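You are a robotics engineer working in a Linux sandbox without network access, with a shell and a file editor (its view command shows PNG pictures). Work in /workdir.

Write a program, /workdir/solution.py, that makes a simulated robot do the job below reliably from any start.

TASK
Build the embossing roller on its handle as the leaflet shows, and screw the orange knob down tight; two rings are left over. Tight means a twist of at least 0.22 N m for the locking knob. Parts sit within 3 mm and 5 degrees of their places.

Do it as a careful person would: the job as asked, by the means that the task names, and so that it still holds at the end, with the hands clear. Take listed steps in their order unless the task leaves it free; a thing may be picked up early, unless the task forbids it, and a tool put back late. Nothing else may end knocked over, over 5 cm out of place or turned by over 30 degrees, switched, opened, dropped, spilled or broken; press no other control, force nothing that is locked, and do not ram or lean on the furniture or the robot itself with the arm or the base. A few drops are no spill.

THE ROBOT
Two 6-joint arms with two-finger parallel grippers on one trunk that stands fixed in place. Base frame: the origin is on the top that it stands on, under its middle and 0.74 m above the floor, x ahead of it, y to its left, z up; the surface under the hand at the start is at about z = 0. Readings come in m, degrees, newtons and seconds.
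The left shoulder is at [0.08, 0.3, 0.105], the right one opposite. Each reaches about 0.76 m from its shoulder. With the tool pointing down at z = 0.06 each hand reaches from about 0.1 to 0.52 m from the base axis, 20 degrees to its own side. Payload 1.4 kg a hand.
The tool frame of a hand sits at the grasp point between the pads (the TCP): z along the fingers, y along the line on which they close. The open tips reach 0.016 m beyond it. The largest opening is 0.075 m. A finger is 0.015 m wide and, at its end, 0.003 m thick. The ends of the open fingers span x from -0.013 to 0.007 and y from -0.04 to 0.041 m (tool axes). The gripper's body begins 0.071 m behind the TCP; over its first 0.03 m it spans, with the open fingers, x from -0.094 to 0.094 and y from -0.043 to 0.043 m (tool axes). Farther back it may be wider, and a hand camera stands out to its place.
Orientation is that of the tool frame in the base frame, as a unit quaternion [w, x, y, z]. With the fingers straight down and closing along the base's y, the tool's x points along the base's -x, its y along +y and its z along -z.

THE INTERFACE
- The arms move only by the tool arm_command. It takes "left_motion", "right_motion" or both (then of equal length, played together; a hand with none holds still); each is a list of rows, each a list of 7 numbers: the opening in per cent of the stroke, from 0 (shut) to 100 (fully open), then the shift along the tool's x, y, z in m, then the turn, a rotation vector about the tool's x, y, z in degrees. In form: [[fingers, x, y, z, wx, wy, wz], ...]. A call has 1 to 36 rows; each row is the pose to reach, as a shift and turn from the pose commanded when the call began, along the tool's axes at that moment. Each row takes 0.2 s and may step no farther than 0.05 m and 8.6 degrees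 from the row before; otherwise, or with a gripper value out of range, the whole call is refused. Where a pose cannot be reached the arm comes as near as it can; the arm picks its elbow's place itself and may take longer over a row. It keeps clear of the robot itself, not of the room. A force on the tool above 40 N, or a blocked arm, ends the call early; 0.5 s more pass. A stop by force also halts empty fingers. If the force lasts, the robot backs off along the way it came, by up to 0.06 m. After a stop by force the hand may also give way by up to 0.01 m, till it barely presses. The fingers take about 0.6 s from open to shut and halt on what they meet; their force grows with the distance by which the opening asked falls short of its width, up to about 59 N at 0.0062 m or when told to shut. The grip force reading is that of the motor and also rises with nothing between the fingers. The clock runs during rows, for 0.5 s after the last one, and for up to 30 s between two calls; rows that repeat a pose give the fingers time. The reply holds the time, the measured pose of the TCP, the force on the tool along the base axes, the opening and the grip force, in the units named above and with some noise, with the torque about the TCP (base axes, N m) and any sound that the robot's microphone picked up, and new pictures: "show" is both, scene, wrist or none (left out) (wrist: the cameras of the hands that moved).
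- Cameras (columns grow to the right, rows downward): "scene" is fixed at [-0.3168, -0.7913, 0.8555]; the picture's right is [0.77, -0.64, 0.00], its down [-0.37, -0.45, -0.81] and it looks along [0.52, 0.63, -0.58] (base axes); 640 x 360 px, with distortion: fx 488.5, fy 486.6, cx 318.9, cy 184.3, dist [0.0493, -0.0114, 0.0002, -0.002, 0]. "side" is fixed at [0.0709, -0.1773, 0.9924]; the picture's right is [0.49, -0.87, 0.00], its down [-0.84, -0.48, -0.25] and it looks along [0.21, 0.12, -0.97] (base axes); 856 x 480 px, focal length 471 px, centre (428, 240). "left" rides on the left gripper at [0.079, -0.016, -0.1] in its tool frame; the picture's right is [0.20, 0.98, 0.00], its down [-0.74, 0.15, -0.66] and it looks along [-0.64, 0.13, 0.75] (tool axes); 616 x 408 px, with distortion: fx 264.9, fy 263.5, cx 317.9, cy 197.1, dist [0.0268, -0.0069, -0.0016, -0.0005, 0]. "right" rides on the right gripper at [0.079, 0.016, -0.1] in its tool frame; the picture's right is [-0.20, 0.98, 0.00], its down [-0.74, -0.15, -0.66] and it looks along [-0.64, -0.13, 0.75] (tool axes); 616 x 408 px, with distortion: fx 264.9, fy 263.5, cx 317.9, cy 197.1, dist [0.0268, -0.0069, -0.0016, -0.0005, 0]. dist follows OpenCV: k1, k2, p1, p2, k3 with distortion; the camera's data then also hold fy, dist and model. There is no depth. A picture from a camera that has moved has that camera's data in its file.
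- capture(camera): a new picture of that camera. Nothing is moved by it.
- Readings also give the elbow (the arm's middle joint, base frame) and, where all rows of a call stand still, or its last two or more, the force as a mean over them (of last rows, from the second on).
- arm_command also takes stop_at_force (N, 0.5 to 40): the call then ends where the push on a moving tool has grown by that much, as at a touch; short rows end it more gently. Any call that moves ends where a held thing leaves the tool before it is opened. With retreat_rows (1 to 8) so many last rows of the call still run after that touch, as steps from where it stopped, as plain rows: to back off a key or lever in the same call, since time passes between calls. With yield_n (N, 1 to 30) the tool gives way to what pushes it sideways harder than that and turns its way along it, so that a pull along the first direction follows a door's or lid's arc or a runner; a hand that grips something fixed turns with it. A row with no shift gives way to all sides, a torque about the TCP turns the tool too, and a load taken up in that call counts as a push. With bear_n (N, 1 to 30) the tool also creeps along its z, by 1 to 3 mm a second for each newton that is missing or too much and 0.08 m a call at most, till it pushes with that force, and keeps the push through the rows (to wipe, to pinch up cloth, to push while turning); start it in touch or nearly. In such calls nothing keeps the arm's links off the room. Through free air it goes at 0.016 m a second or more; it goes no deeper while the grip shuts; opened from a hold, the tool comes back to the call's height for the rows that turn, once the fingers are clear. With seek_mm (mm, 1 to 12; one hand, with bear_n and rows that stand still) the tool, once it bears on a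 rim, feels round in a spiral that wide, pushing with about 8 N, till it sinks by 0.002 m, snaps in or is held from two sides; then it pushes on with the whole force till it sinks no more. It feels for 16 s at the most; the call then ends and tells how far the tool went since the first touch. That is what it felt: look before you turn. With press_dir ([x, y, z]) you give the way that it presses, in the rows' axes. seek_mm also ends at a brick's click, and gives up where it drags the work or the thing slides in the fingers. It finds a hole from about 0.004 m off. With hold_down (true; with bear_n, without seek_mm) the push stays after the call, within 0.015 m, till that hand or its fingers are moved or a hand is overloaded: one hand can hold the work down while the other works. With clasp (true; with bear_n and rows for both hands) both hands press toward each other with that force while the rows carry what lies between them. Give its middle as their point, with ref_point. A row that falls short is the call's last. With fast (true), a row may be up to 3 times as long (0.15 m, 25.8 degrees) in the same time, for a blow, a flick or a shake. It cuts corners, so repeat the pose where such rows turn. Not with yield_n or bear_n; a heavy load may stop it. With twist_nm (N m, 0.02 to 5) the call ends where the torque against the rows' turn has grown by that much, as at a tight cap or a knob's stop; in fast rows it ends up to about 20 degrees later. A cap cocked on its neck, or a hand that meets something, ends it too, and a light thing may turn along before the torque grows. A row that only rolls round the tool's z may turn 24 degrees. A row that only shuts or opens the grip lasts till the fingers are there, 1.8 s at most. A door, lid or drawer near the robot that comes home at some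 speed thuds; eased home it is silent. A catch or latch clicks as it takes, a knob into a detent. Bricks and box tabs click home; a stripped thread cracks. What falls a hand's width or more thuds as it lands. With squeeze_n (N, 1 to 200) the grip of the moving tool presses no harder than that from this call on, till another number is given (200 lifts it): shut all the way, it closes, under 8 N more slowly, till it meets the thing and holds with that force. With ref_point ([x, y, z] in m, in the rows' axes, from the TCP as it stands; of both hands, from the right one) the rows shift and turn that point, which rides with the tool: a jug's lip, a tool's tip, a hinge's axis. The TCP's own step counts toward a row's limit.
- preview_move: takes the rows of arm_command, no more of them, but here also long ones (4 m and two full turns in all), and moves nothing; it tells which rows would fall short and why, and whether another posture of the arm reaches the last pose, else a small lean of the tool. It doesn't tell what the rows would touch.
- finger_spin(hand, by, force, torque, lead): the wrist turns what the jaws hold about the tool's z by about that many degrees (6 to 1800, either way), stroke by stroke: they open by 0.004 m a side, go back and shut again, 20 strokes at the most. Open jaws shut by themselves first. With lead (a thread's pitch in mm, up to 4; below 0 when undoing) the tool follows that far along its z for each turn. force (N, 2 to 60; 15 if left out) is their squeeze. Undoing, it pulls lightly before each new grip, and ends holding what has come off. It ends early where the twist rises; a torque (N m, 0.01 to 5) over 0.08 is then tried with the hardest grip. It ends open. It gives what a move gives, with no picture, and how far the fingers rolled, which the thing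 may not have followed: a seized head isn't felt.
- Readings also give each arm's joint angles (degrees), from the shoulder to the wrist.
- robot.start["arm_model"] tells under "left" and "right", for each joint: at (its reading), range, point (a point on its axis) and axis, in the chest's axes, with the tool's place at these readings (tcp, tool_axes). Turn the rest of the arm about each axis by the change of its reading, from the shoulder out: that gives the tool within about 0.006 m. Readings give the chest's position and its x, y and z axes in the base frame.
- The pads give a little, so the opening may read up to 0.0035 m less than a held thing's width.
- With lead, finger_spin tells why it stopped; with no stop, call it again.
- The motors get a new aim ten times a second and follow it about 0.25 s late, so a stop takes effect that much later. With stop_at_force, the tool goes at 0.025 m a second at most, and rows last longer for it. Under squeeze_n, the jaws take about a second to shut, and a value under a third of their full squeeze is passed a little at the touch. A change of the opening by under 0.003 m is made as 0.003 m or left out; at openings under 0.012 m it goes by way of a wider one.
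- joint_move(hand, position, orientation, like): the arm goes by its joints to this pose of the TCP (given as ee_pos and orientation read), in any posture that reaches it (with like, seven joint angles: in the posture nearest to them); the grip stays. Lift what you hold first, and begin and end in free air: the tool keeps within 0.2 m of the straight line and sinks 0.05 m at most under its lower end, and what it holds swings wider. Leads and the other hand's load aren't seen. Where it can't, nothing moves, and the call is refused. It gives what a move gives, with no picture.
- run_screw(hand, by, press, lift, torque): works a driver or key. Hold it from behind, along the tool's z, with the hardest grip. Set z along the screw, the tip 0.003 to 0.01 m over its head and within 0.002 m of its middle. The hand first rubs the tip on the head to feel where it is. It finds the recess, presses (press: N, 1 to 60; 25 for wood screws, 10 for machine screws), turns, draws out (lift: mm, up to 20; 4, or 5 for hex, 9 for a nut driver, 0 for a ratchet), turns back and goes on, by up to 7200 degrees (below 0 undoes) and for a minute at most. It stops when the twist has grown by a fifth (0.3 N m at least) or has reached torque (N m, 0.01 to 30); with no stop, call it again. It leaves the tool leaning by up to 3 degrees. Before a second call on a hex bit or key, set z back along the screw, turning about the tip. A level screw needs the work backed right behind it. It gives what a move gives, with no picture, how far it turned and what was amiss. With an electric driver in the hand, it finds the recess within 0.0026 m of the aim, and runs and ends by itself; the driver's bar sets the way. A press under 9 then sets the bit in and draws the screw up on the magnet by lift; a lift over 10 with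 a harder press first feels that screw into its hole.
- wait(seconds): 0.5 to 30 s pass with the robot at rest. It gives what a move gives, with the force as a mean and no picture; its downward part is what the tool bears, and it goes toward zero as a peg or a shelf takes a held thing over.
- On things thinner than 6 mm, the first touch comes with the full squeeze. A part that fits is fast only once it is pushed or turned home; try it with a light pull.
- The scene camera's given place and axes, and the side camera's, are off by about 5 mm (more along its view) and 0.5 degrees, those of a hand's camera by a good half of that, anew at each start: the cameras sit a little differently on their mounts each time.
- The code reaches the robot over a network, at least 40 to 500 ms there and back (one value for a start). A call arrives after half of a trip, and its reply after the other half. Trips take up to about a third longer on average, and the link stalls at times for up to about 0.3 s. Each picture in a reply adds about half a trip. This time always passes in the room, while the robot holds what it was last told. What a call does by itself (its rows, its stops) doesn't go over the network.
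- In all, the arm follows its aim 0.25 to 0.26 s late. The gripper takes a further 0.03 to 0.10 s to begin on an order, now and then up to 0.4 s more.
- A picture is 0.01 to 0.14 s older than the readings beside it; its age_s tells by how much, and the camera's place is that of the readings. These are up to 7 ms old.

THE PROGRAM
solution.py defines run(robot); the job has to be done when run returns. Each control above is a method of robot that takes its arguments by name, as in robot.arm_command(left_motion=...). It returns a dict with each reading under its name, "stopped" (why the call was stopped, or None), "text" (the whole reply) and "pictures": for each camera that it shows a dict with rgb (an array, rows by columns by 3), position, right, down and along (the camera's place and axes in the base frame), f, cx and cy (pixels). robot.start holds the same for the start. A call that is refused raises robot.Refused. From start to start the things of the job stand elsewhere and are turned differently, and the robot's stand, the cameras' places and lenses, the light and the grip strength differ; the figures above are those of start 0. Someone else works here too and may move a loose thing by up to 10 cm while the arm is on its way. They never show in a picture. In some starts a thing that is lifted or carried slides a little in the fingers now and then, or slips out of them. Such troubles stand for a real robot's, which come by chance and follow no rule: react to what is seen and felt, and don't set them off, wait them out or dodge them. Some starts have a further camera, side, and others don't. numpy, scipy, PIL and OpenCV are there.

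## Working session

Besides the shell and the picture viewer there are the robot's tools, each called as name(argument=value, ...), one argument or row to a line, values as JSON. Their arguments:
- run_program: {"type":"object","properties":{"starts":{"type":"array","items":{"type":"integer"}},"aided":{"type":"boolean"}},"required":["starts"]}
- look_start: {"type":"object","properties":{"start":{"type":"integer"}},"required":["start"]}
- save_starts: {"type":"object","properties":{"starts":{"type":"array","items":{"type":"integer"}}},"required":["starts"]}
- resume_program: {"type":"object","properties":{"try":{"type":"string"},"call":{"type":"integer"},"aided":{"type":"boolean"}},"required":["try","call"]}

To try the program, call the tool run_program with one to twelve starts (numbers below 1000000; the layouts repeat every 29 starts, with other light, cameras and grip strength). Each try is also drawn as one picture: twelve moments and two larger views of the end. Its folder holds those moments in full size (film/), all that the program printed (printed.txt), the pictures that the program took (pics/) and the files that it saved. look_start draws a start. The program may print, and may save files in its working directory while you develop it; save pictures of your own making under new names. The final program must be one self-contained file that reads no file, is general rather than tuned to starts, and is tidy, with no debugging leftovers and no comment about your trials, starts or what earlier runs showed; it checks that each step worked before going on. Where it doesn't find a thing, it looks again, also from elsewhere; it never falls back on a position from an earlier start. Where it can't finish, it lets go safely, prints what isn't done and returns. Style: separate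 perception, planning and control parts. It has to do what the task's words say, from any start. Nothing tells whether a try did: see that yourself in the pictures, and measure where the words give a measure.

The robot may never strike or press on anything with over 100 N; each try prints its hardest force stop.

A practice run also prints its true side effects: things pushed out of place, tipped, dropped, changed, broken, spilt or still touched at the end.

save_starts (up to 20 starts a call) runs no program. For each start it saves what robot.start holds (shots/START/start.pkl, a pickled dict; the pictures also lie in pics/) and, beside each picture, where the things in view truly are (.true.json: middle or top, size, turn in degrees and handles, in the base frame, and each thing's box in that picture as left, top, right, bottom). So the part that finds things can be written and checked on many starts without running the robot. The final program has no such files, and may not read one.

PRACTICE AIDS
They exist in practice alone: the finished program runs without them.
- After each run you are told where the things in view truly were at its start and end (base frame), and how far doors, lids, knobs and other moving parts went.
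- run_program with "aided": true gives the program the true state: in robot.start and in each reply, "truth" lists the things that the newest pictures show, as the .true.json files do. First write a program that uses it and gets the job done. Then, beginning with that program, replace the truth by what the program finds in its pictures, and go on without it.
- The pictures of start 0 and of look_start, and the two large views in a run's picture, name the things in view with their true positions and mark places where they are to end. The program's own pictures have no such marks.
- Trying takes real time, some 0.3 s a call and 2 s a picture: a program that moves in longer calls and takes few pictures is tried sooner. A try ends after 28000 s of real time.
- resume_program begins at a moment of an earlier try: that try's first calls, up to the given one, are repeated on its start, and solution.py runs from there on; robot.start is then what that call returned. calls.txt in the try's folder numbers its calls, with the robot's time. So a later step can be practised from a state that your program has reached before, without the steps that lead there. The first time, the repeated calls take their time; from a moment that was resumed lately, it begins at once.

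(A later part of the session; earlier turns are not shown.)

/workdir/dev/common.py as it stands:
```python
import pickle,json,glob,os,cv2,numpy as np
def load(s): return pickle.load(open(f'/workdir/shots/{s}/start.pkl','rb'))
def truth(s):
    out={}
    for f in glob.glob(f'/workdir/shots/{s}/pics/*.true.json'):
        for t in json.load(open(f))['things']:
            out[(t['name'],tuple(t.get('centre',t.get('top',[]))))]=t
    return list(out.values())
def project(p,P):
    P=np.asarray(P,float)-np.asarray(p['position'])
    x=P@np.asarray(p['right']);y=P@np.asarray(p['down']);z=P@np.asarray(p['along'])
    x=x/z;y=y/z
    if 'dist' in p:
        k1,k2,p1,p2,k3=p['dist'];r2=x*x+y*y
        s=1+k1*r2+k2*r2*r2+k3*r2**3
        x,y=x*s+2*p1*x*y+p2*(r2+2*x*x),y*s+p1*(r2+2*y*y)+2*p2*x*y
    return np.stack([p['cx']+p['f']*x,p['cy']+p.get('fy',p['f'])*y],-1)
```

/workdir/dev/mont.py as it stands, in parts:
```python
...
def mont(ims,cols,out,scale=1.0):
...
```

View /workdir/dev/m.png

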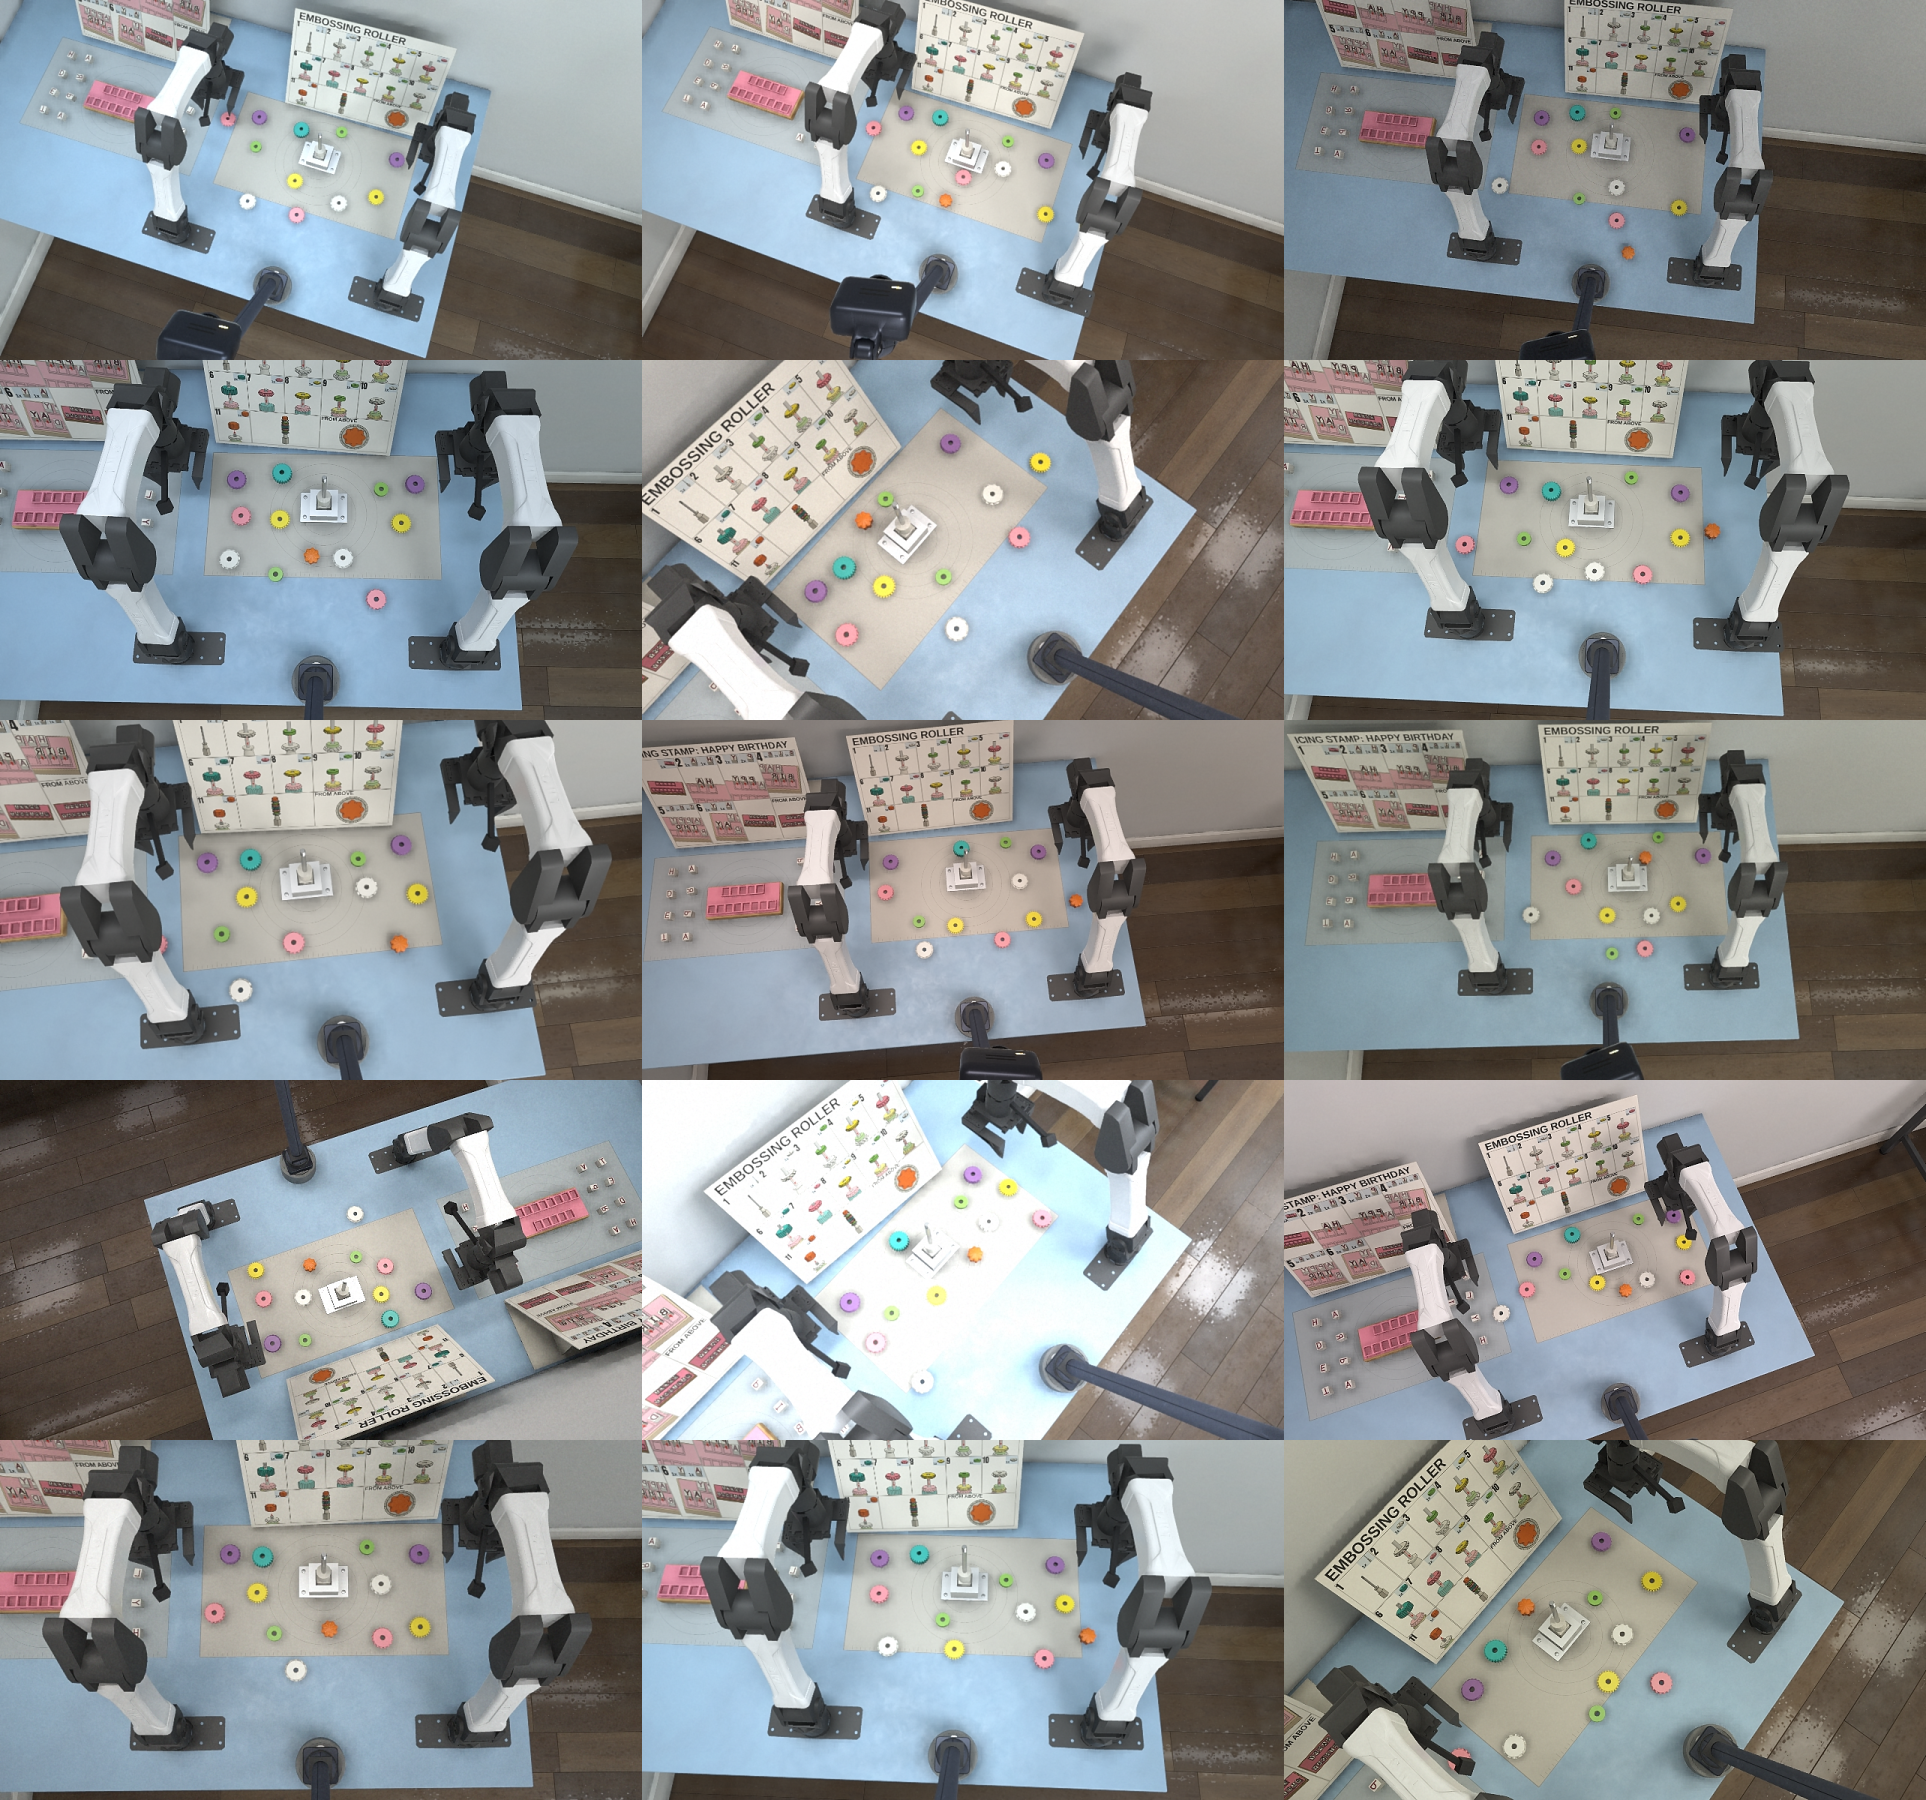

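View /workdir/dev/m2.png

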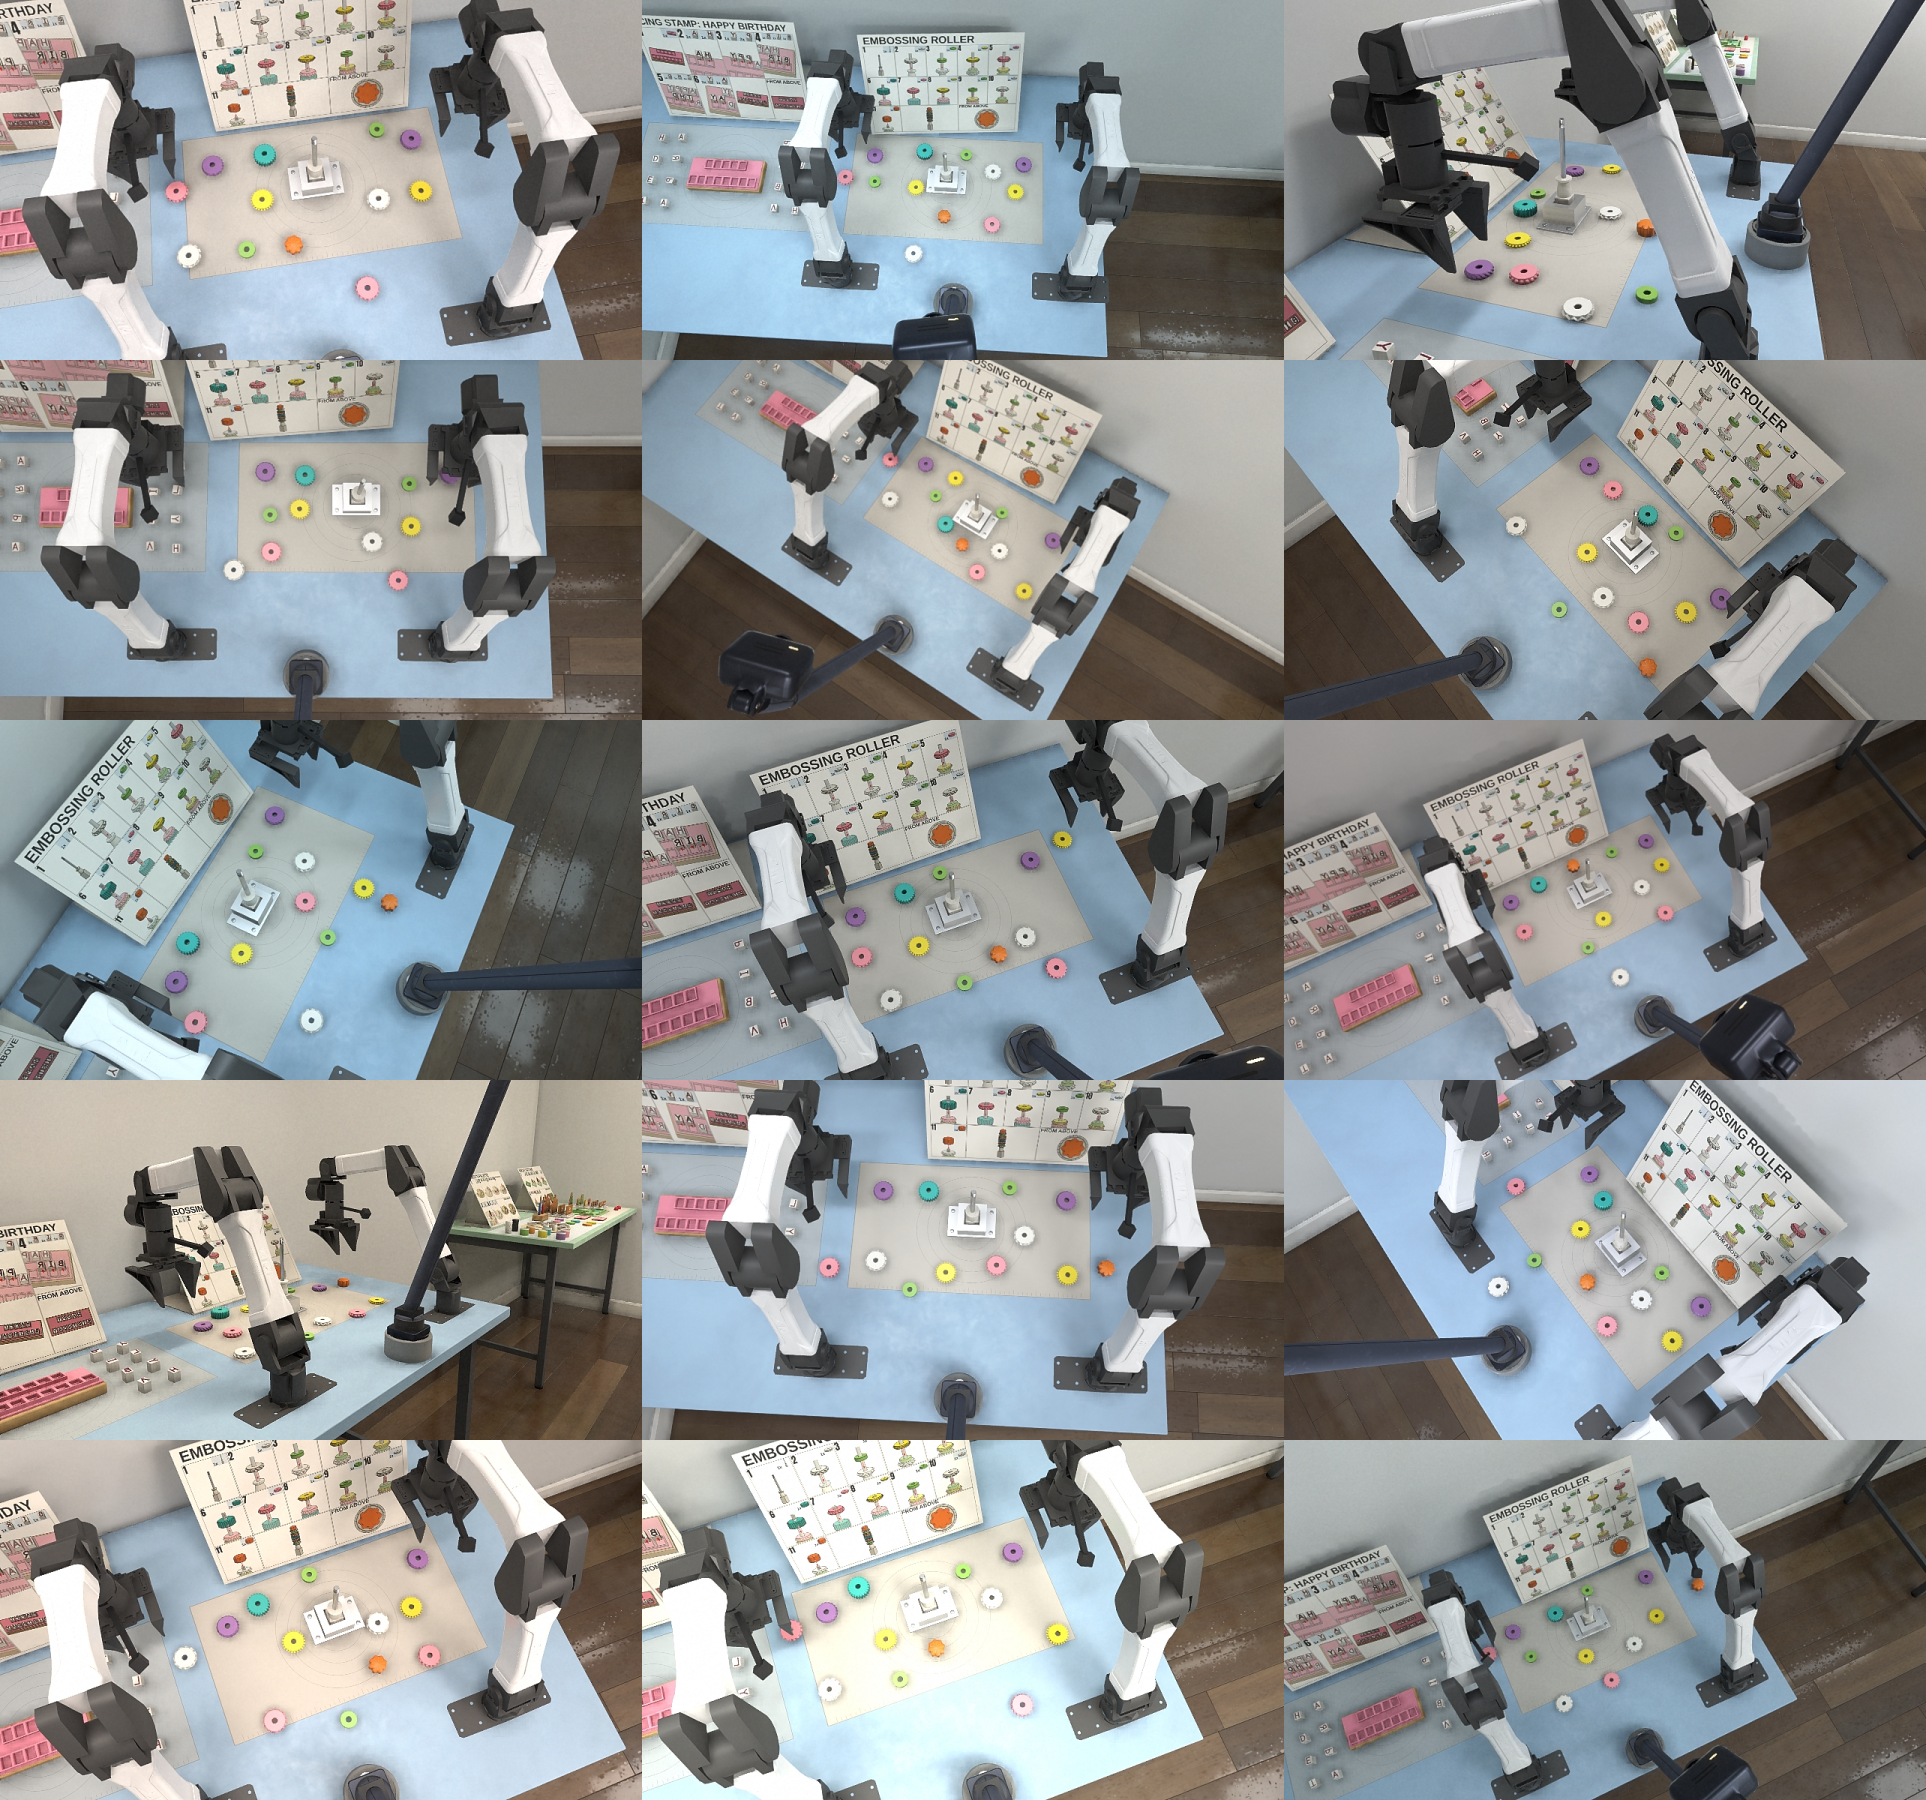

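```bash
cd /workdir; cat > solution.py <<'E'
import numpy as np, pickle, os, sys
from scipy.spatial.transform import Rotation as Rot
def quat_R(q): return Rot.from_quat([q[1],q[2],q[3],q[0]]).as_matrix()
def R_quat(R):
    q=Rot.from_matrix(R).as_quat(); return [float(q[3]),float(q[0]),float(q[1]),float(q[2])]
DOWN=np.diag([-1.,1,-1])
def down(yaw,pitch=0): return Rot.from_euler('z',yaw,degrees=True).as_matrix()@DOWN@Rot.from_euler('y',pitch,degrees=True).as_matrix()
class Arm:
    def __init__(s,robot,side):
        s.r=robot;s.side=side;s.last=robot.start
        s.p=np.array(robot.start[side+'_ee_pos']);s.R=quat_R(robot.start[side+'_orientation']);s.g=100
    def go(s,p,R,g=None,show=None,step=0.04,**kw):
        if g is not None: s.g=g
        d=s.R.T@(np.array(p)-s.p); w=Rot.from_matrix(s.R.T@R).as_rotvec(degrees=True)
        n=int(max(1,np.ceil(np.linalg.norm(d)/step),np.ceil(np.linalg.norm(w)/8)))
        rows=[[s.g,*map(float,d*k/n),*map(float,w*k/n)] for k in range(1,n+1)]
        rows+=[rows[-1]]*2
        if show: kw['show']=show
        r=s.r.arm_command(**{s.side+'_motion':rows},**kw)
        s.p=np.array(p,float);s.R=R;s.last=r
        m=np.array(r[s.side+'_ee_pos']);Rm=quat_R(r[s.side+'_orientation'])
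        print(s.side,'t',r['time'],'cmd',np.round(s.p,4),'err mm',np.round((m-s.p)*1e3,1),'rot',np.round(Rot.from_matrix(Rm@R.T).as_rotvec(degrees=True),2),'F',r[s.side+'_ft_force'],r[s.side+'_joint angles'],r['stopped'])
        return r
def run(robot):
    print(os.getcwd(), [m for m in dir(robot) if not m.startswith('_')])
    print(robot.start.get('truth'))
    a=Arm(robot,'right'); log=[]
    r=a.go([0.36,-0.29,0.25],down(0),show='wrist'); print(r['text']); log.append(r)
    for p,R in [([0.36,-0.15,0.25],down(20)),([0.38,-0.03,0.25],down(40)),([0.39,0.0,0.23],down(45)),([0.34,-0.05,0.2],down(45)),([0.32,-0.07,0.14],down(45)),([0.32,-0.07,0.22],down(45)),([0.40,-0.07,0.24],down(0)),([0.46,-0.07,0.24],down(0)),([0.36,-0.143,0.1],down(25)),([0.36,-0.143,0.05],down(25))]:
        r=a.go(p,R,show='wrist'); log.append(r)
    r=robot.capture(camera='side'); print(r['text'])
    pickle.dump(log,open('log.pkl','wb'))
E
```

```text
(no output)
```

run_program(
  starts=[0],
  aided=true,
)

```text
start 0: the program ran to its end; ended at 18 s after 12 calls; force stops 1, the hardest at 40 N; side effects: none; picture: runs/004_start0/film.png
truly, at the start (base frame, m): zigzag ring middle [0.362, -0.143, 0.005], turned 32.0 degrees; spacer ring middle [0.261, 0.094, 0.005], turned 97.0 degrees; stitch ring middle [0.242, -0.246, 0.005], turned -2.0 degrees; pearl ring middle [0.436, 0.278, 0.006], turned -29.0 degrees; fluted ring middle [0.478, 0.118, 0.01], turned 127.0 degrees; pearl ring middle [0.129, -0.121, 0.006], turned 123.0 degrees; stitch ring middle [0.352, 0.097, 0.005], turned -166.0 degrees; spacer ring middle [0.44, -0.106, 0.005], turned 146.0 degrees; zigzag ring middle [0.29, 0.235, 0.005], turned -5.0 degrees; locking knob middle [0.297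, 0.004, 0.012], turned -50.0 degrees; rope ring middle [0.445, -0.224, 0.006], turned 63.0 degrees; l-letter tile middle [0.404, 0.396, 0.011], turned -97.0 degrees; rope ring middle [0.449, 0.197, 0.006], turned 100.0 degrees; y-letter tile middle [0.338, 0.396, 0.011], turned 179.0 degrees; y-letter tile middle [0.464, 0.393, 0.011], turned 98.0 degrees; i-letter tile middle [0.4, 0.448, 0.011], turned 178.0 degrees
truly, at the end (base frame, m): zigzag ring middle [0.362, -0.143, 0.005], turned 32.0 degrees; spacer ring middle [0.261, 0.094, 0.005], turned 97.0 degrees; stitch ring middle [0.242, -0.246, 0.005], turned -2.0 degrees; pearl ring middle [0.436, 0.278, 0.006], turned -29.0 degrees; fluted ring middle [0.478, 0.118, 0.01], turned 127.0 degrees; pearl ring middle [0.129, -0.121, 0.006], turned 123.0 degrees; stitch ring middle [0.352, 0.097, 0.005], turned -166.0 degrees; spacer ring middle [0.44, -0.106, 0.005], turned 146.0 degrees; zigzag ring middle [0.29, 0.235, 0.005], turned -5.0 degrees; locking knob middle [0.297, 0.004, 0.012], turned -50.0 degrees; rope ring middle [0.445, -0.224, 0.006], turned 63.0 degrees; l-letter tile middle [0.404, 0.396, 0.011], turned -97.0 degrees; rope ring middle [0.449, 0.197, 0.006], turned 100.0 degrees; y-letter tile middle [0.338, 0.396, 0.011], turned 179.0 degrees; y-letter tile middle [0.464, 0.393, 0.011], turned 98.0 degrees; i-letter tile middle [0.4, 0.448, 0.011], turned 178.0 degrees
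 0.0751
left_grasp_force: 0.2
left_joint angles: [0.6, 24.8, 0.0, 76.1, 79.4, 89.2, 0.8]
left_elbow: [0.1909, 0.2989, 0.345]
right_ee_pos: [0.3889, -0.2933, 0.1463]
right_orientation: [-0.011, 0.001, 1.0, 0.006]
right_ft_force: [0.4, -0.7, -1.0]
right_moment: [-0.02, -0.05, 0.0]
right_gripper_width: 0.0751
right_grasp_force: 0.1
right_joint angles: [0.7, 24.5, 0.0, 70.1, 86.7, 89.3, 0.8]
right_elbow: [0.189, -0.298, 0.3452]
right hand out of reach, approached as far as the arm can: row 2 (row 2: joint 4 at its end (1 is at the shoulder); short by 0.033 m and 0.0 degrees)
right joints allow a turn about the tool's z of: [120.0, -120.0]
chest position: [-0.0001, 0.0, 0.105]
chest axes: [[1.0, 0.0, 0.0], [0.0, 1.0, 0.0], [0.0, 0.0, 1.0]]
right t 2.5 cmd [ 0.36 -0.15  0.25] err mm [ 25.5 -63.7 -94.4] rot [ 1.14 -0.5  -7.94] F [-2.4, 0.5, -0.9] [14.1, 24.6, 0.0, 67.4, 87.1, 89.0, 2.1] None
right t 3.6 cmd [ 0.38 -0.03  0.25] err mm [   7.3 -175.1  -95.1] rot [  1.36  -0.37 -26.79] F [-3.1, -0.5, -2.3] [15.4, 25.5, 0.0, 66.2, 87.2, 89.0, 2.2] None
right t 5.0 cmd [0.39 0.   0.23] err mm [  16.7 -181.4  -95.5] rot [  0.92   0.51 -27.75] F [-1.8, -1.0, -1.9] [18.3, 32.7, 0.0, 60.2, 87.1, 89.0, 1.0] None
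right t 6.7 cmd [ 0.34 -0.05  0.2 ] err mm [   4.4 -151.  -100.7] rot [  0.63   0.89 -27.39] F [2.9, 0.3, 0.0] [18.5, 16.5, 0.0, 91.5, 72.3, 89.0, 0.9] None
right t 8.3 cmd [ 0.32 -0.07  0.14] err mm [  -1.4 -139.  -101.8] rot [  0.59   1.   -27.39] F [2.7, 0.7, -0.3] [18.6, 13.6, 0.0, 109.5, 57.4, 89.0, 0.9] None
right t 10.0 cmd [ 0.32 -0.07  0.22] err mm [  -4.  -140.2 -108.7] rot [  0.92   0.51 -27.28] F [-0.6, -0.4, -0.2] [18.6, 9.4, 0.0, 97.6, 73.0, 89.0, 0.9] None
right t 12.5 cmd [ 0.4  -0.07  0.24] err mm [ -14.7 -178.7  -99.5] rot [  1.04  -0.46 -25.65] F [-3.2, -0.2, -1.7] [4.7, 20.6, 0.0, 76.7, 82.0, 89.2, 30.4] None
right t 13.7 cmd [ 0.46 -0.07  0.24] err mm [ -25.5 -199.2 -100.6] rot [  1.16  -1.39 -27.43] F [-2.8, 0.6, -1.9] [1.2, 32.0, 0.0, 59.9, 86.4, 89.2, 28.6] None
right t 15.8 cmd [ 0.36  -0.143  0.1  ] err mm [ -45.9 -142.3  -82.3] rot [  0.11   3.24 -31.76] F [-2.1, -1.1, -0.1] [1.3, 13.5, 0.0, 115.2, 54.3, 88.9, 7.9] stopped in row 7 (right hand): the force on the tool passed its limit at 40 N (the readings are from after the stop); the commanded pose is now the measured one
right t 17.5 cmd [ 0.36  -0.143  0.05 ] err mm [ -48.5 -142.2  -37.6] rot [ -0.94   3.72 -32.45] F [1.6, 3.6, 33.7] [1.7, 14.1, 0.0, 115.9, 53.7, 89.8, 9.2] None
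taken
```

View /workdir/runs/004_start0/film.png

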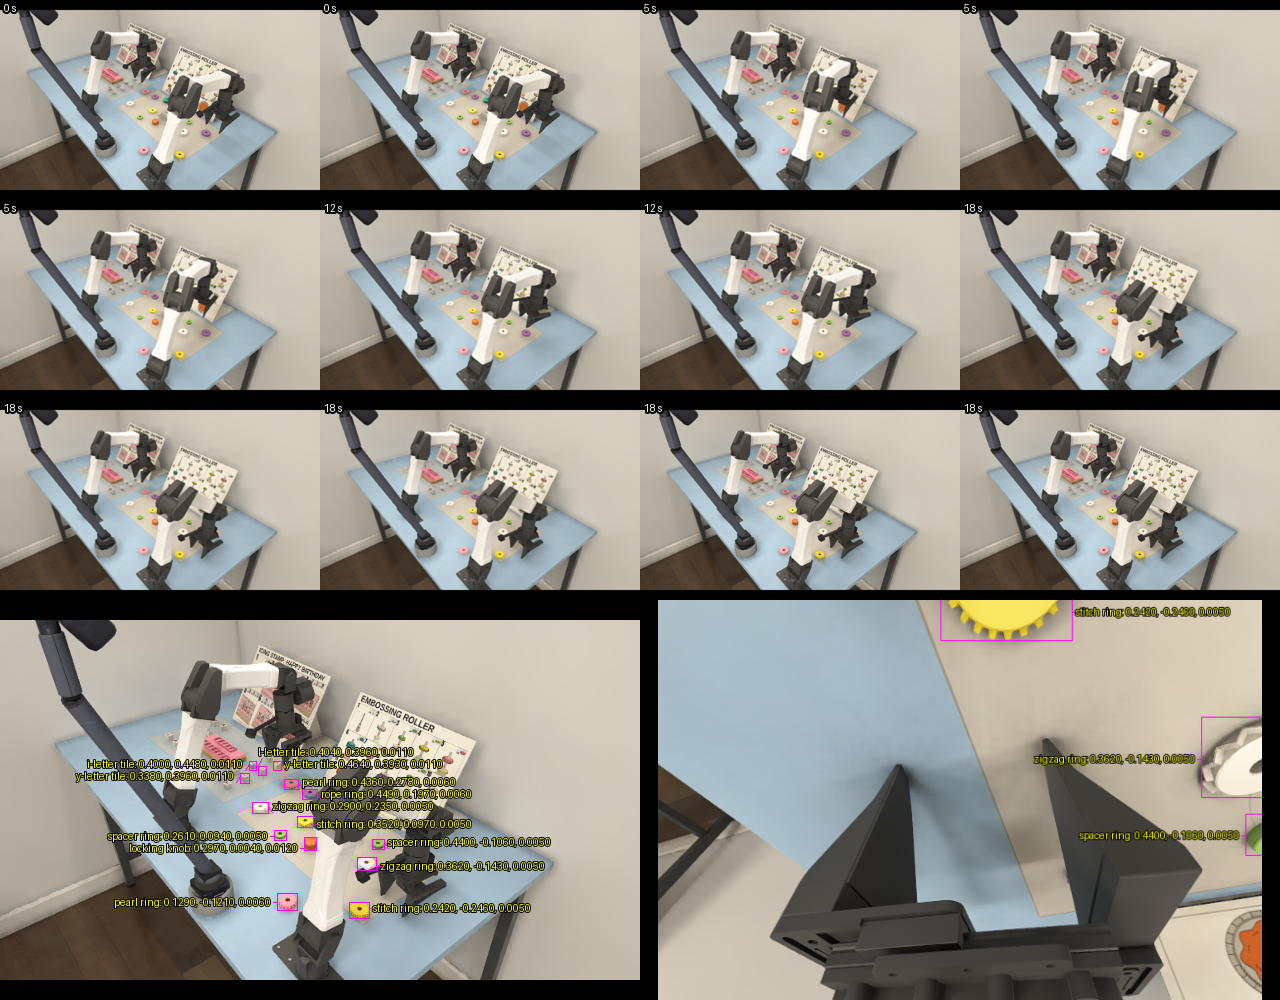

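```bash
cd /workdir; ls -R runs/004_start0; head -c 1500 runs/004_start0/printed.txt; cat runs/004_start0/calls.txt | cut -c1-200
```

```text
runs/004_start0:
calls.txt
film
film.png
log.pkl
pics
printed.txt
solution.py

runs/004_start0/film:
00_0s.png
01_0s.png
02_5s.png
03_5s.png
04_5s.png
05_12s.png
06_12s.png
07_18s.png
08_18s.png
09_18s.png
10_18s.png
11_18s.png

runs/004_start0/pics:
000_left.json
000_left.png
000_right.json
000_right.png
000_scene.json
000_scene.png
000_side.json
000_side.png
001_right.json
001_right.png
002_right.json
002_right.png
003_right.json
003_right.png
004_right.json
004_right.png
006_right.json
006_right.png
007_right.json
007_right.png
008_right.json
008_right.png
009_right.json
009_right.png
011_right.json
011_right.png
012_right.json
012_right.png
013_right.json
013_right.png
015_side.json
015_side.png
/workdir/runs/004_start0 ['Refused', 'start']
[{'name': 'zigzag ring', 'centre': [0.362, -0.143, 0.005], 'size': [0.045, 0.045, 0.01], 'yaw': 32.0, 'tilt': 0, 'foot_top_z': [0.0, 0.01]}, {'name': 'spacer ring', 'centre': [0.261, 0.094, 0.005], 'size': [0.032, 0.032, 0.009], 'yaw': 97.0, 'tilt': 0, 'foot_top_z': [0.0, 0.009]}, {'name': 'stitch ring', 'centre': [0.242, -0.246, 0.005], 'size': [0.045, 0.045, 0.009], 'yaw': -2.0, 'tilt': 0, 'foot_top_z': [0.0, 0.009]}, {'name': 'pearl ring', 'centre': [0.436, 0.278, 0.006], 'size': [0.045, 0.045, 0.012], 'yaw': -29.0, 'tilt': 0, 'foot_top_z': [0.0, 0.012]}, {'name': 'fluted ring', 'centre': [0.478, 0.118, 0.01], 'size': [0.045, 0.045, 0.02], 'yaw': 127.0, 'tilt': 0, 'foot_top_z': [0.0, 0.02]}, {'name': 'pearl ring', 'centre': [0.129, -0.121, 0.006], 'size': [0.045, 0.045, 0.012], 'yaw': 123.0, 'tilt': 0, 'foot_top_z': [0.0, 0.012]}, {'name': 'stitch ring', 'centre': [0.352, 0.097, 0.005],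 'size': [0.045, 0.045, 0.009], 'yaw': -166.0, 'tilt': 0, 'foot_top_z': [0.0, 0.009]}, {'name': 'spacer ring', 'centre': [0.44, -0.106, 0.005], 'size': [0.032, 0.032, 0.009], 'yaw': 146.0, 'tilt': 0, 'foot_top_z': [0.0, 0.009]}, {'name': 'zigzag ring', 'centre': [0.29, 0.235, 0.005], 'size': [0.045, 0.045, 0.01], 'yaw': -5.0, 'tilt': 0, 'foot_top_z': [0.0, 0.01]}, {'name': 'locking knob', 'centre': [0.297, 0.004, 0.012], 'size': [0.036, 0.036, 0.024], 'yaw': -50.0, 'tilt': 0, 'foot_top_z': [0.0, 0.024]}, {'name': 'rope ring', 'centre': [0.445, -01 1.1 s arm_command
2 2.5 s arm_command
3 3.6 s arm_command
4 5.0 s arm_command
5 6.7 s arm_command
6 8.3 s arm_command
7 10.0 s arm_command
8 12.5 s arm_command
9 13.7 s arm_command
10 15.8 s arm_command
11 17.5 s arm_command
12 17.9 s capture
```

```bash
cd /workdir; cat > dev/kin.py <<'E'
import numpy as np
from scipy.spatial.transform import Rotation as Rot
IDX=[0,1,3,4,5,6]
def rodr(a,t):
    K=np.array([[0,-a[2],a[1]],[a[2],0,-a[0]],[-a[1],a[0],0]])
    return np.eye(3)+np.sin(t)*K+(1-np.cos(t))*K@K
DOWN=np.diag([-1.,1,-1])
def Rz(d): return rodr([0,0,1],np.radians(d))
def Ry(d): return rodr([0,1,0],np.radians(d))
def pose(yaw,pitch=0,roll=0): return Rz(yaw)@Ry(-pitch)@DOWN@Rz(roll)
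class Kin:
    def __init__(s,start,side):
        m=start['arm_model'][side]; c=np.array(start['chest position'])
        s.at=np.radians(np.array(m['at'])[IDX]); s.rng=np.radians(np.array(m['range'])[IDX])
        s.pt=np.array(m['point'])[IDX]+c; s.ax=np.array(m['axis'])[IDX]; s.ax/=np.linalg.norm(s.ax,axis=1)[:,None]
        s.tcp=np.array(m['tcp'])+c; s.R0=Rot.from_matrix(np.array(m['tool_axes']).T).as_matrix()
    def fk(s,q):
        R=np.eye(3);t=np.zeros(3);P=[];A=[]
        for i in range(6):
            P.append(R@s.pt[i]+t);A.append(R@s.ax[i])
            Ri=rodr(s.ax[i],q[i]-s.at[i]); t=t+R@(s.pt[i]-Ri@s.pt[i]); R=R@Ri
        return R@s.tcp+t,R@s.R0,np.array(P),np.array(A)
    def ik(s,p,R,q=None):
        if q is None:
            q=s.at.copy(); q[0]+=np.arctan2(p[1]-s.pt[0][1],p[0]-s.pt[0][0])*s.ax[0][2]
        for _ in range(60):
            pp,RR,P,A=s.fk(q)
            e=np.r_[p-pp,0.2*Rot.from_matrix(R@RR.T).as_rotvec()]
            if np.linalg.norm(e)<1e-5: return q,True
            J=np.vstack([np.cross(A,pp-P).T,0.2*A.T])
            dq=np.linalg.solve(J.T@J+1e-5*np.eye(6),J.T@e); q=q+dq*min(1,0.4/np.abs(dq).max())
        return q,False
    def margin(s,q): return np.degrees(np.minimum(q-s.rng[:,0],s.rng[:,1]-q).min())
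E
python3 - <<'E'
import sys; sys.path.insert(0,'dev')
from common import *; from kin import *
d=load(0); k=Kin(d,'right')
import pickle
for r in pickle.load(open('runs/004_start0/log.pkl','rb')):
    q=np.radians(np.array(r['right_joint angles'])[IDX]); print(np.round((k.fk(q)[0]-r['right_ee_pos'])*1e3,1),end=' ')
print()
print('pitch needed (radial plane): rows z, columns radius')
rs=np.arange(0.1,0.62,0.04); print('     ',' '.join(f'{r:7.2f}' for r in rs))
for z in [0.01,0.05,0.1,0.13,0.15,0.16,0.17,0.18,0.19,0.2,0.22,0.25,0.3]:
    row=[]
    for r in rs:
        ok=[]
        for pitch in range(-40,91,2):
            q,o=k.ik(np.array([0.06+r,-0.3,z]),pose(0,pitch))
            if o and k.margin(q)>0: ok.append(pitch)
        row.append(f'{min(ok):3d}..{max(ok):2d}' if ok else '   -   ')
    print(f'{z:.2f} ',' '.join(row))
E
python3 - <<'E'
import sys; sys.path.insert(0,'/workdir/dev')
from common import *; from mont import mont
ims=[]
for s,c in [(18,'side'),(25,'side'),(7,'scene'),(4,'side'),(1,'scene'),(38,'scene'),(36,'scene'),(16,'side')]:
    p=load(s)['pictures'][c]; u,v=project(p,[0.39,0,0.08]).astype(int)
    im=cv2.copyMakeBorder(p['rgb'][...,::-1],100,100,100,100,0)[v+10:v+190,u+40:u+160]
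    ims.append(im)
mont(ims,4,'/workdir/dev/m.png',4)
E
```

```text
[ 0.  -0.1 -0.1] [-0.2  0.1 -0. ] [0.1 0.1 0.1] [-0.1 -0.1 -0.1] [ 0.1 -0.   0.1] [-0.2 -0.2 -0. ] [-0.4  0.  -0.4] [-0.   0.1 -0.4] [0.1 0.4 0.3] [-0.2  0.3  0.1] [-0.2  0.2  0.1] 
pitch needed (radial plane): rows z, columns radius
         0.10    0.14    0.18    0.22    0.26    0.30    0.34    0.38    0.42    0.46    0.50    0.54    0.58
0.01  -40..38 -40..46 -40..52 -40..54 -36..58 -30..66 -22..76 -16..78  -8..82  -2..84   8..88  18..90  26..90
0.05  -40..42 -40..50 -40..60 -36..64 -30..66 -24..72 -18..84 -10..84  -4..86   2..90  12..90  20..90  30..90
0.10  -32..50 -30..58 -26..66 -22..76 -18..78 -14..82  -8..90  -4..90   2..90   8..90  16..90  26..90  34..90
0.13  -10..54 -16..62 -16..70 -14..80 -10..86  -8..88  -4..90   2..90   6..90  12..90  20..90  28..90  38..90
0.15    2..58  -6..64  -8..72  -8..82  -6..90  -4..90   0..90   4..90  10..90  16..90  22..90  32..90  40..90
0.16    6..60  -2..66  -4..74  -4..84  -4..90   0..90   2..90   6..90  12..90  18..90  24..90  32..90  40..90
0.17   12..62   2..68  -2..76  -2..86   0..90   2..90   4..90   8..90  12..90  18..90  26..90  34..90  42..90
0.18   16..64   6..70   2..78   0..88   2..90   4..90   6..90  10..90  14..90  20..90  28..90  36..90  44..90
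0.19   20..66  10..72   6..80   4..90   4..90   6..90   8..90  12..90  16..90  22..90  28..90  36..90  44..90
0.20   22..68  14..74   8..80   6..90   6..90   8..90  10..90  14..90  18..90  24..90  30..90  38..90  46..90
0.22   30..72  20..78  14..84  12..90  12..90  12..90  14..90  18..90  22..90  26..90  34..90  42..90  48..90
0.25   38..78  28..84  22..90  20..90  18..90  18..90  20..90  24..90  26..90  32..90  38..90  46..90  52..90
0.30   48..88  40..90  34..90  32..90  30..90  30..90  30..90  32..90  36..90  42..90  48..90  54..90  60..90
```

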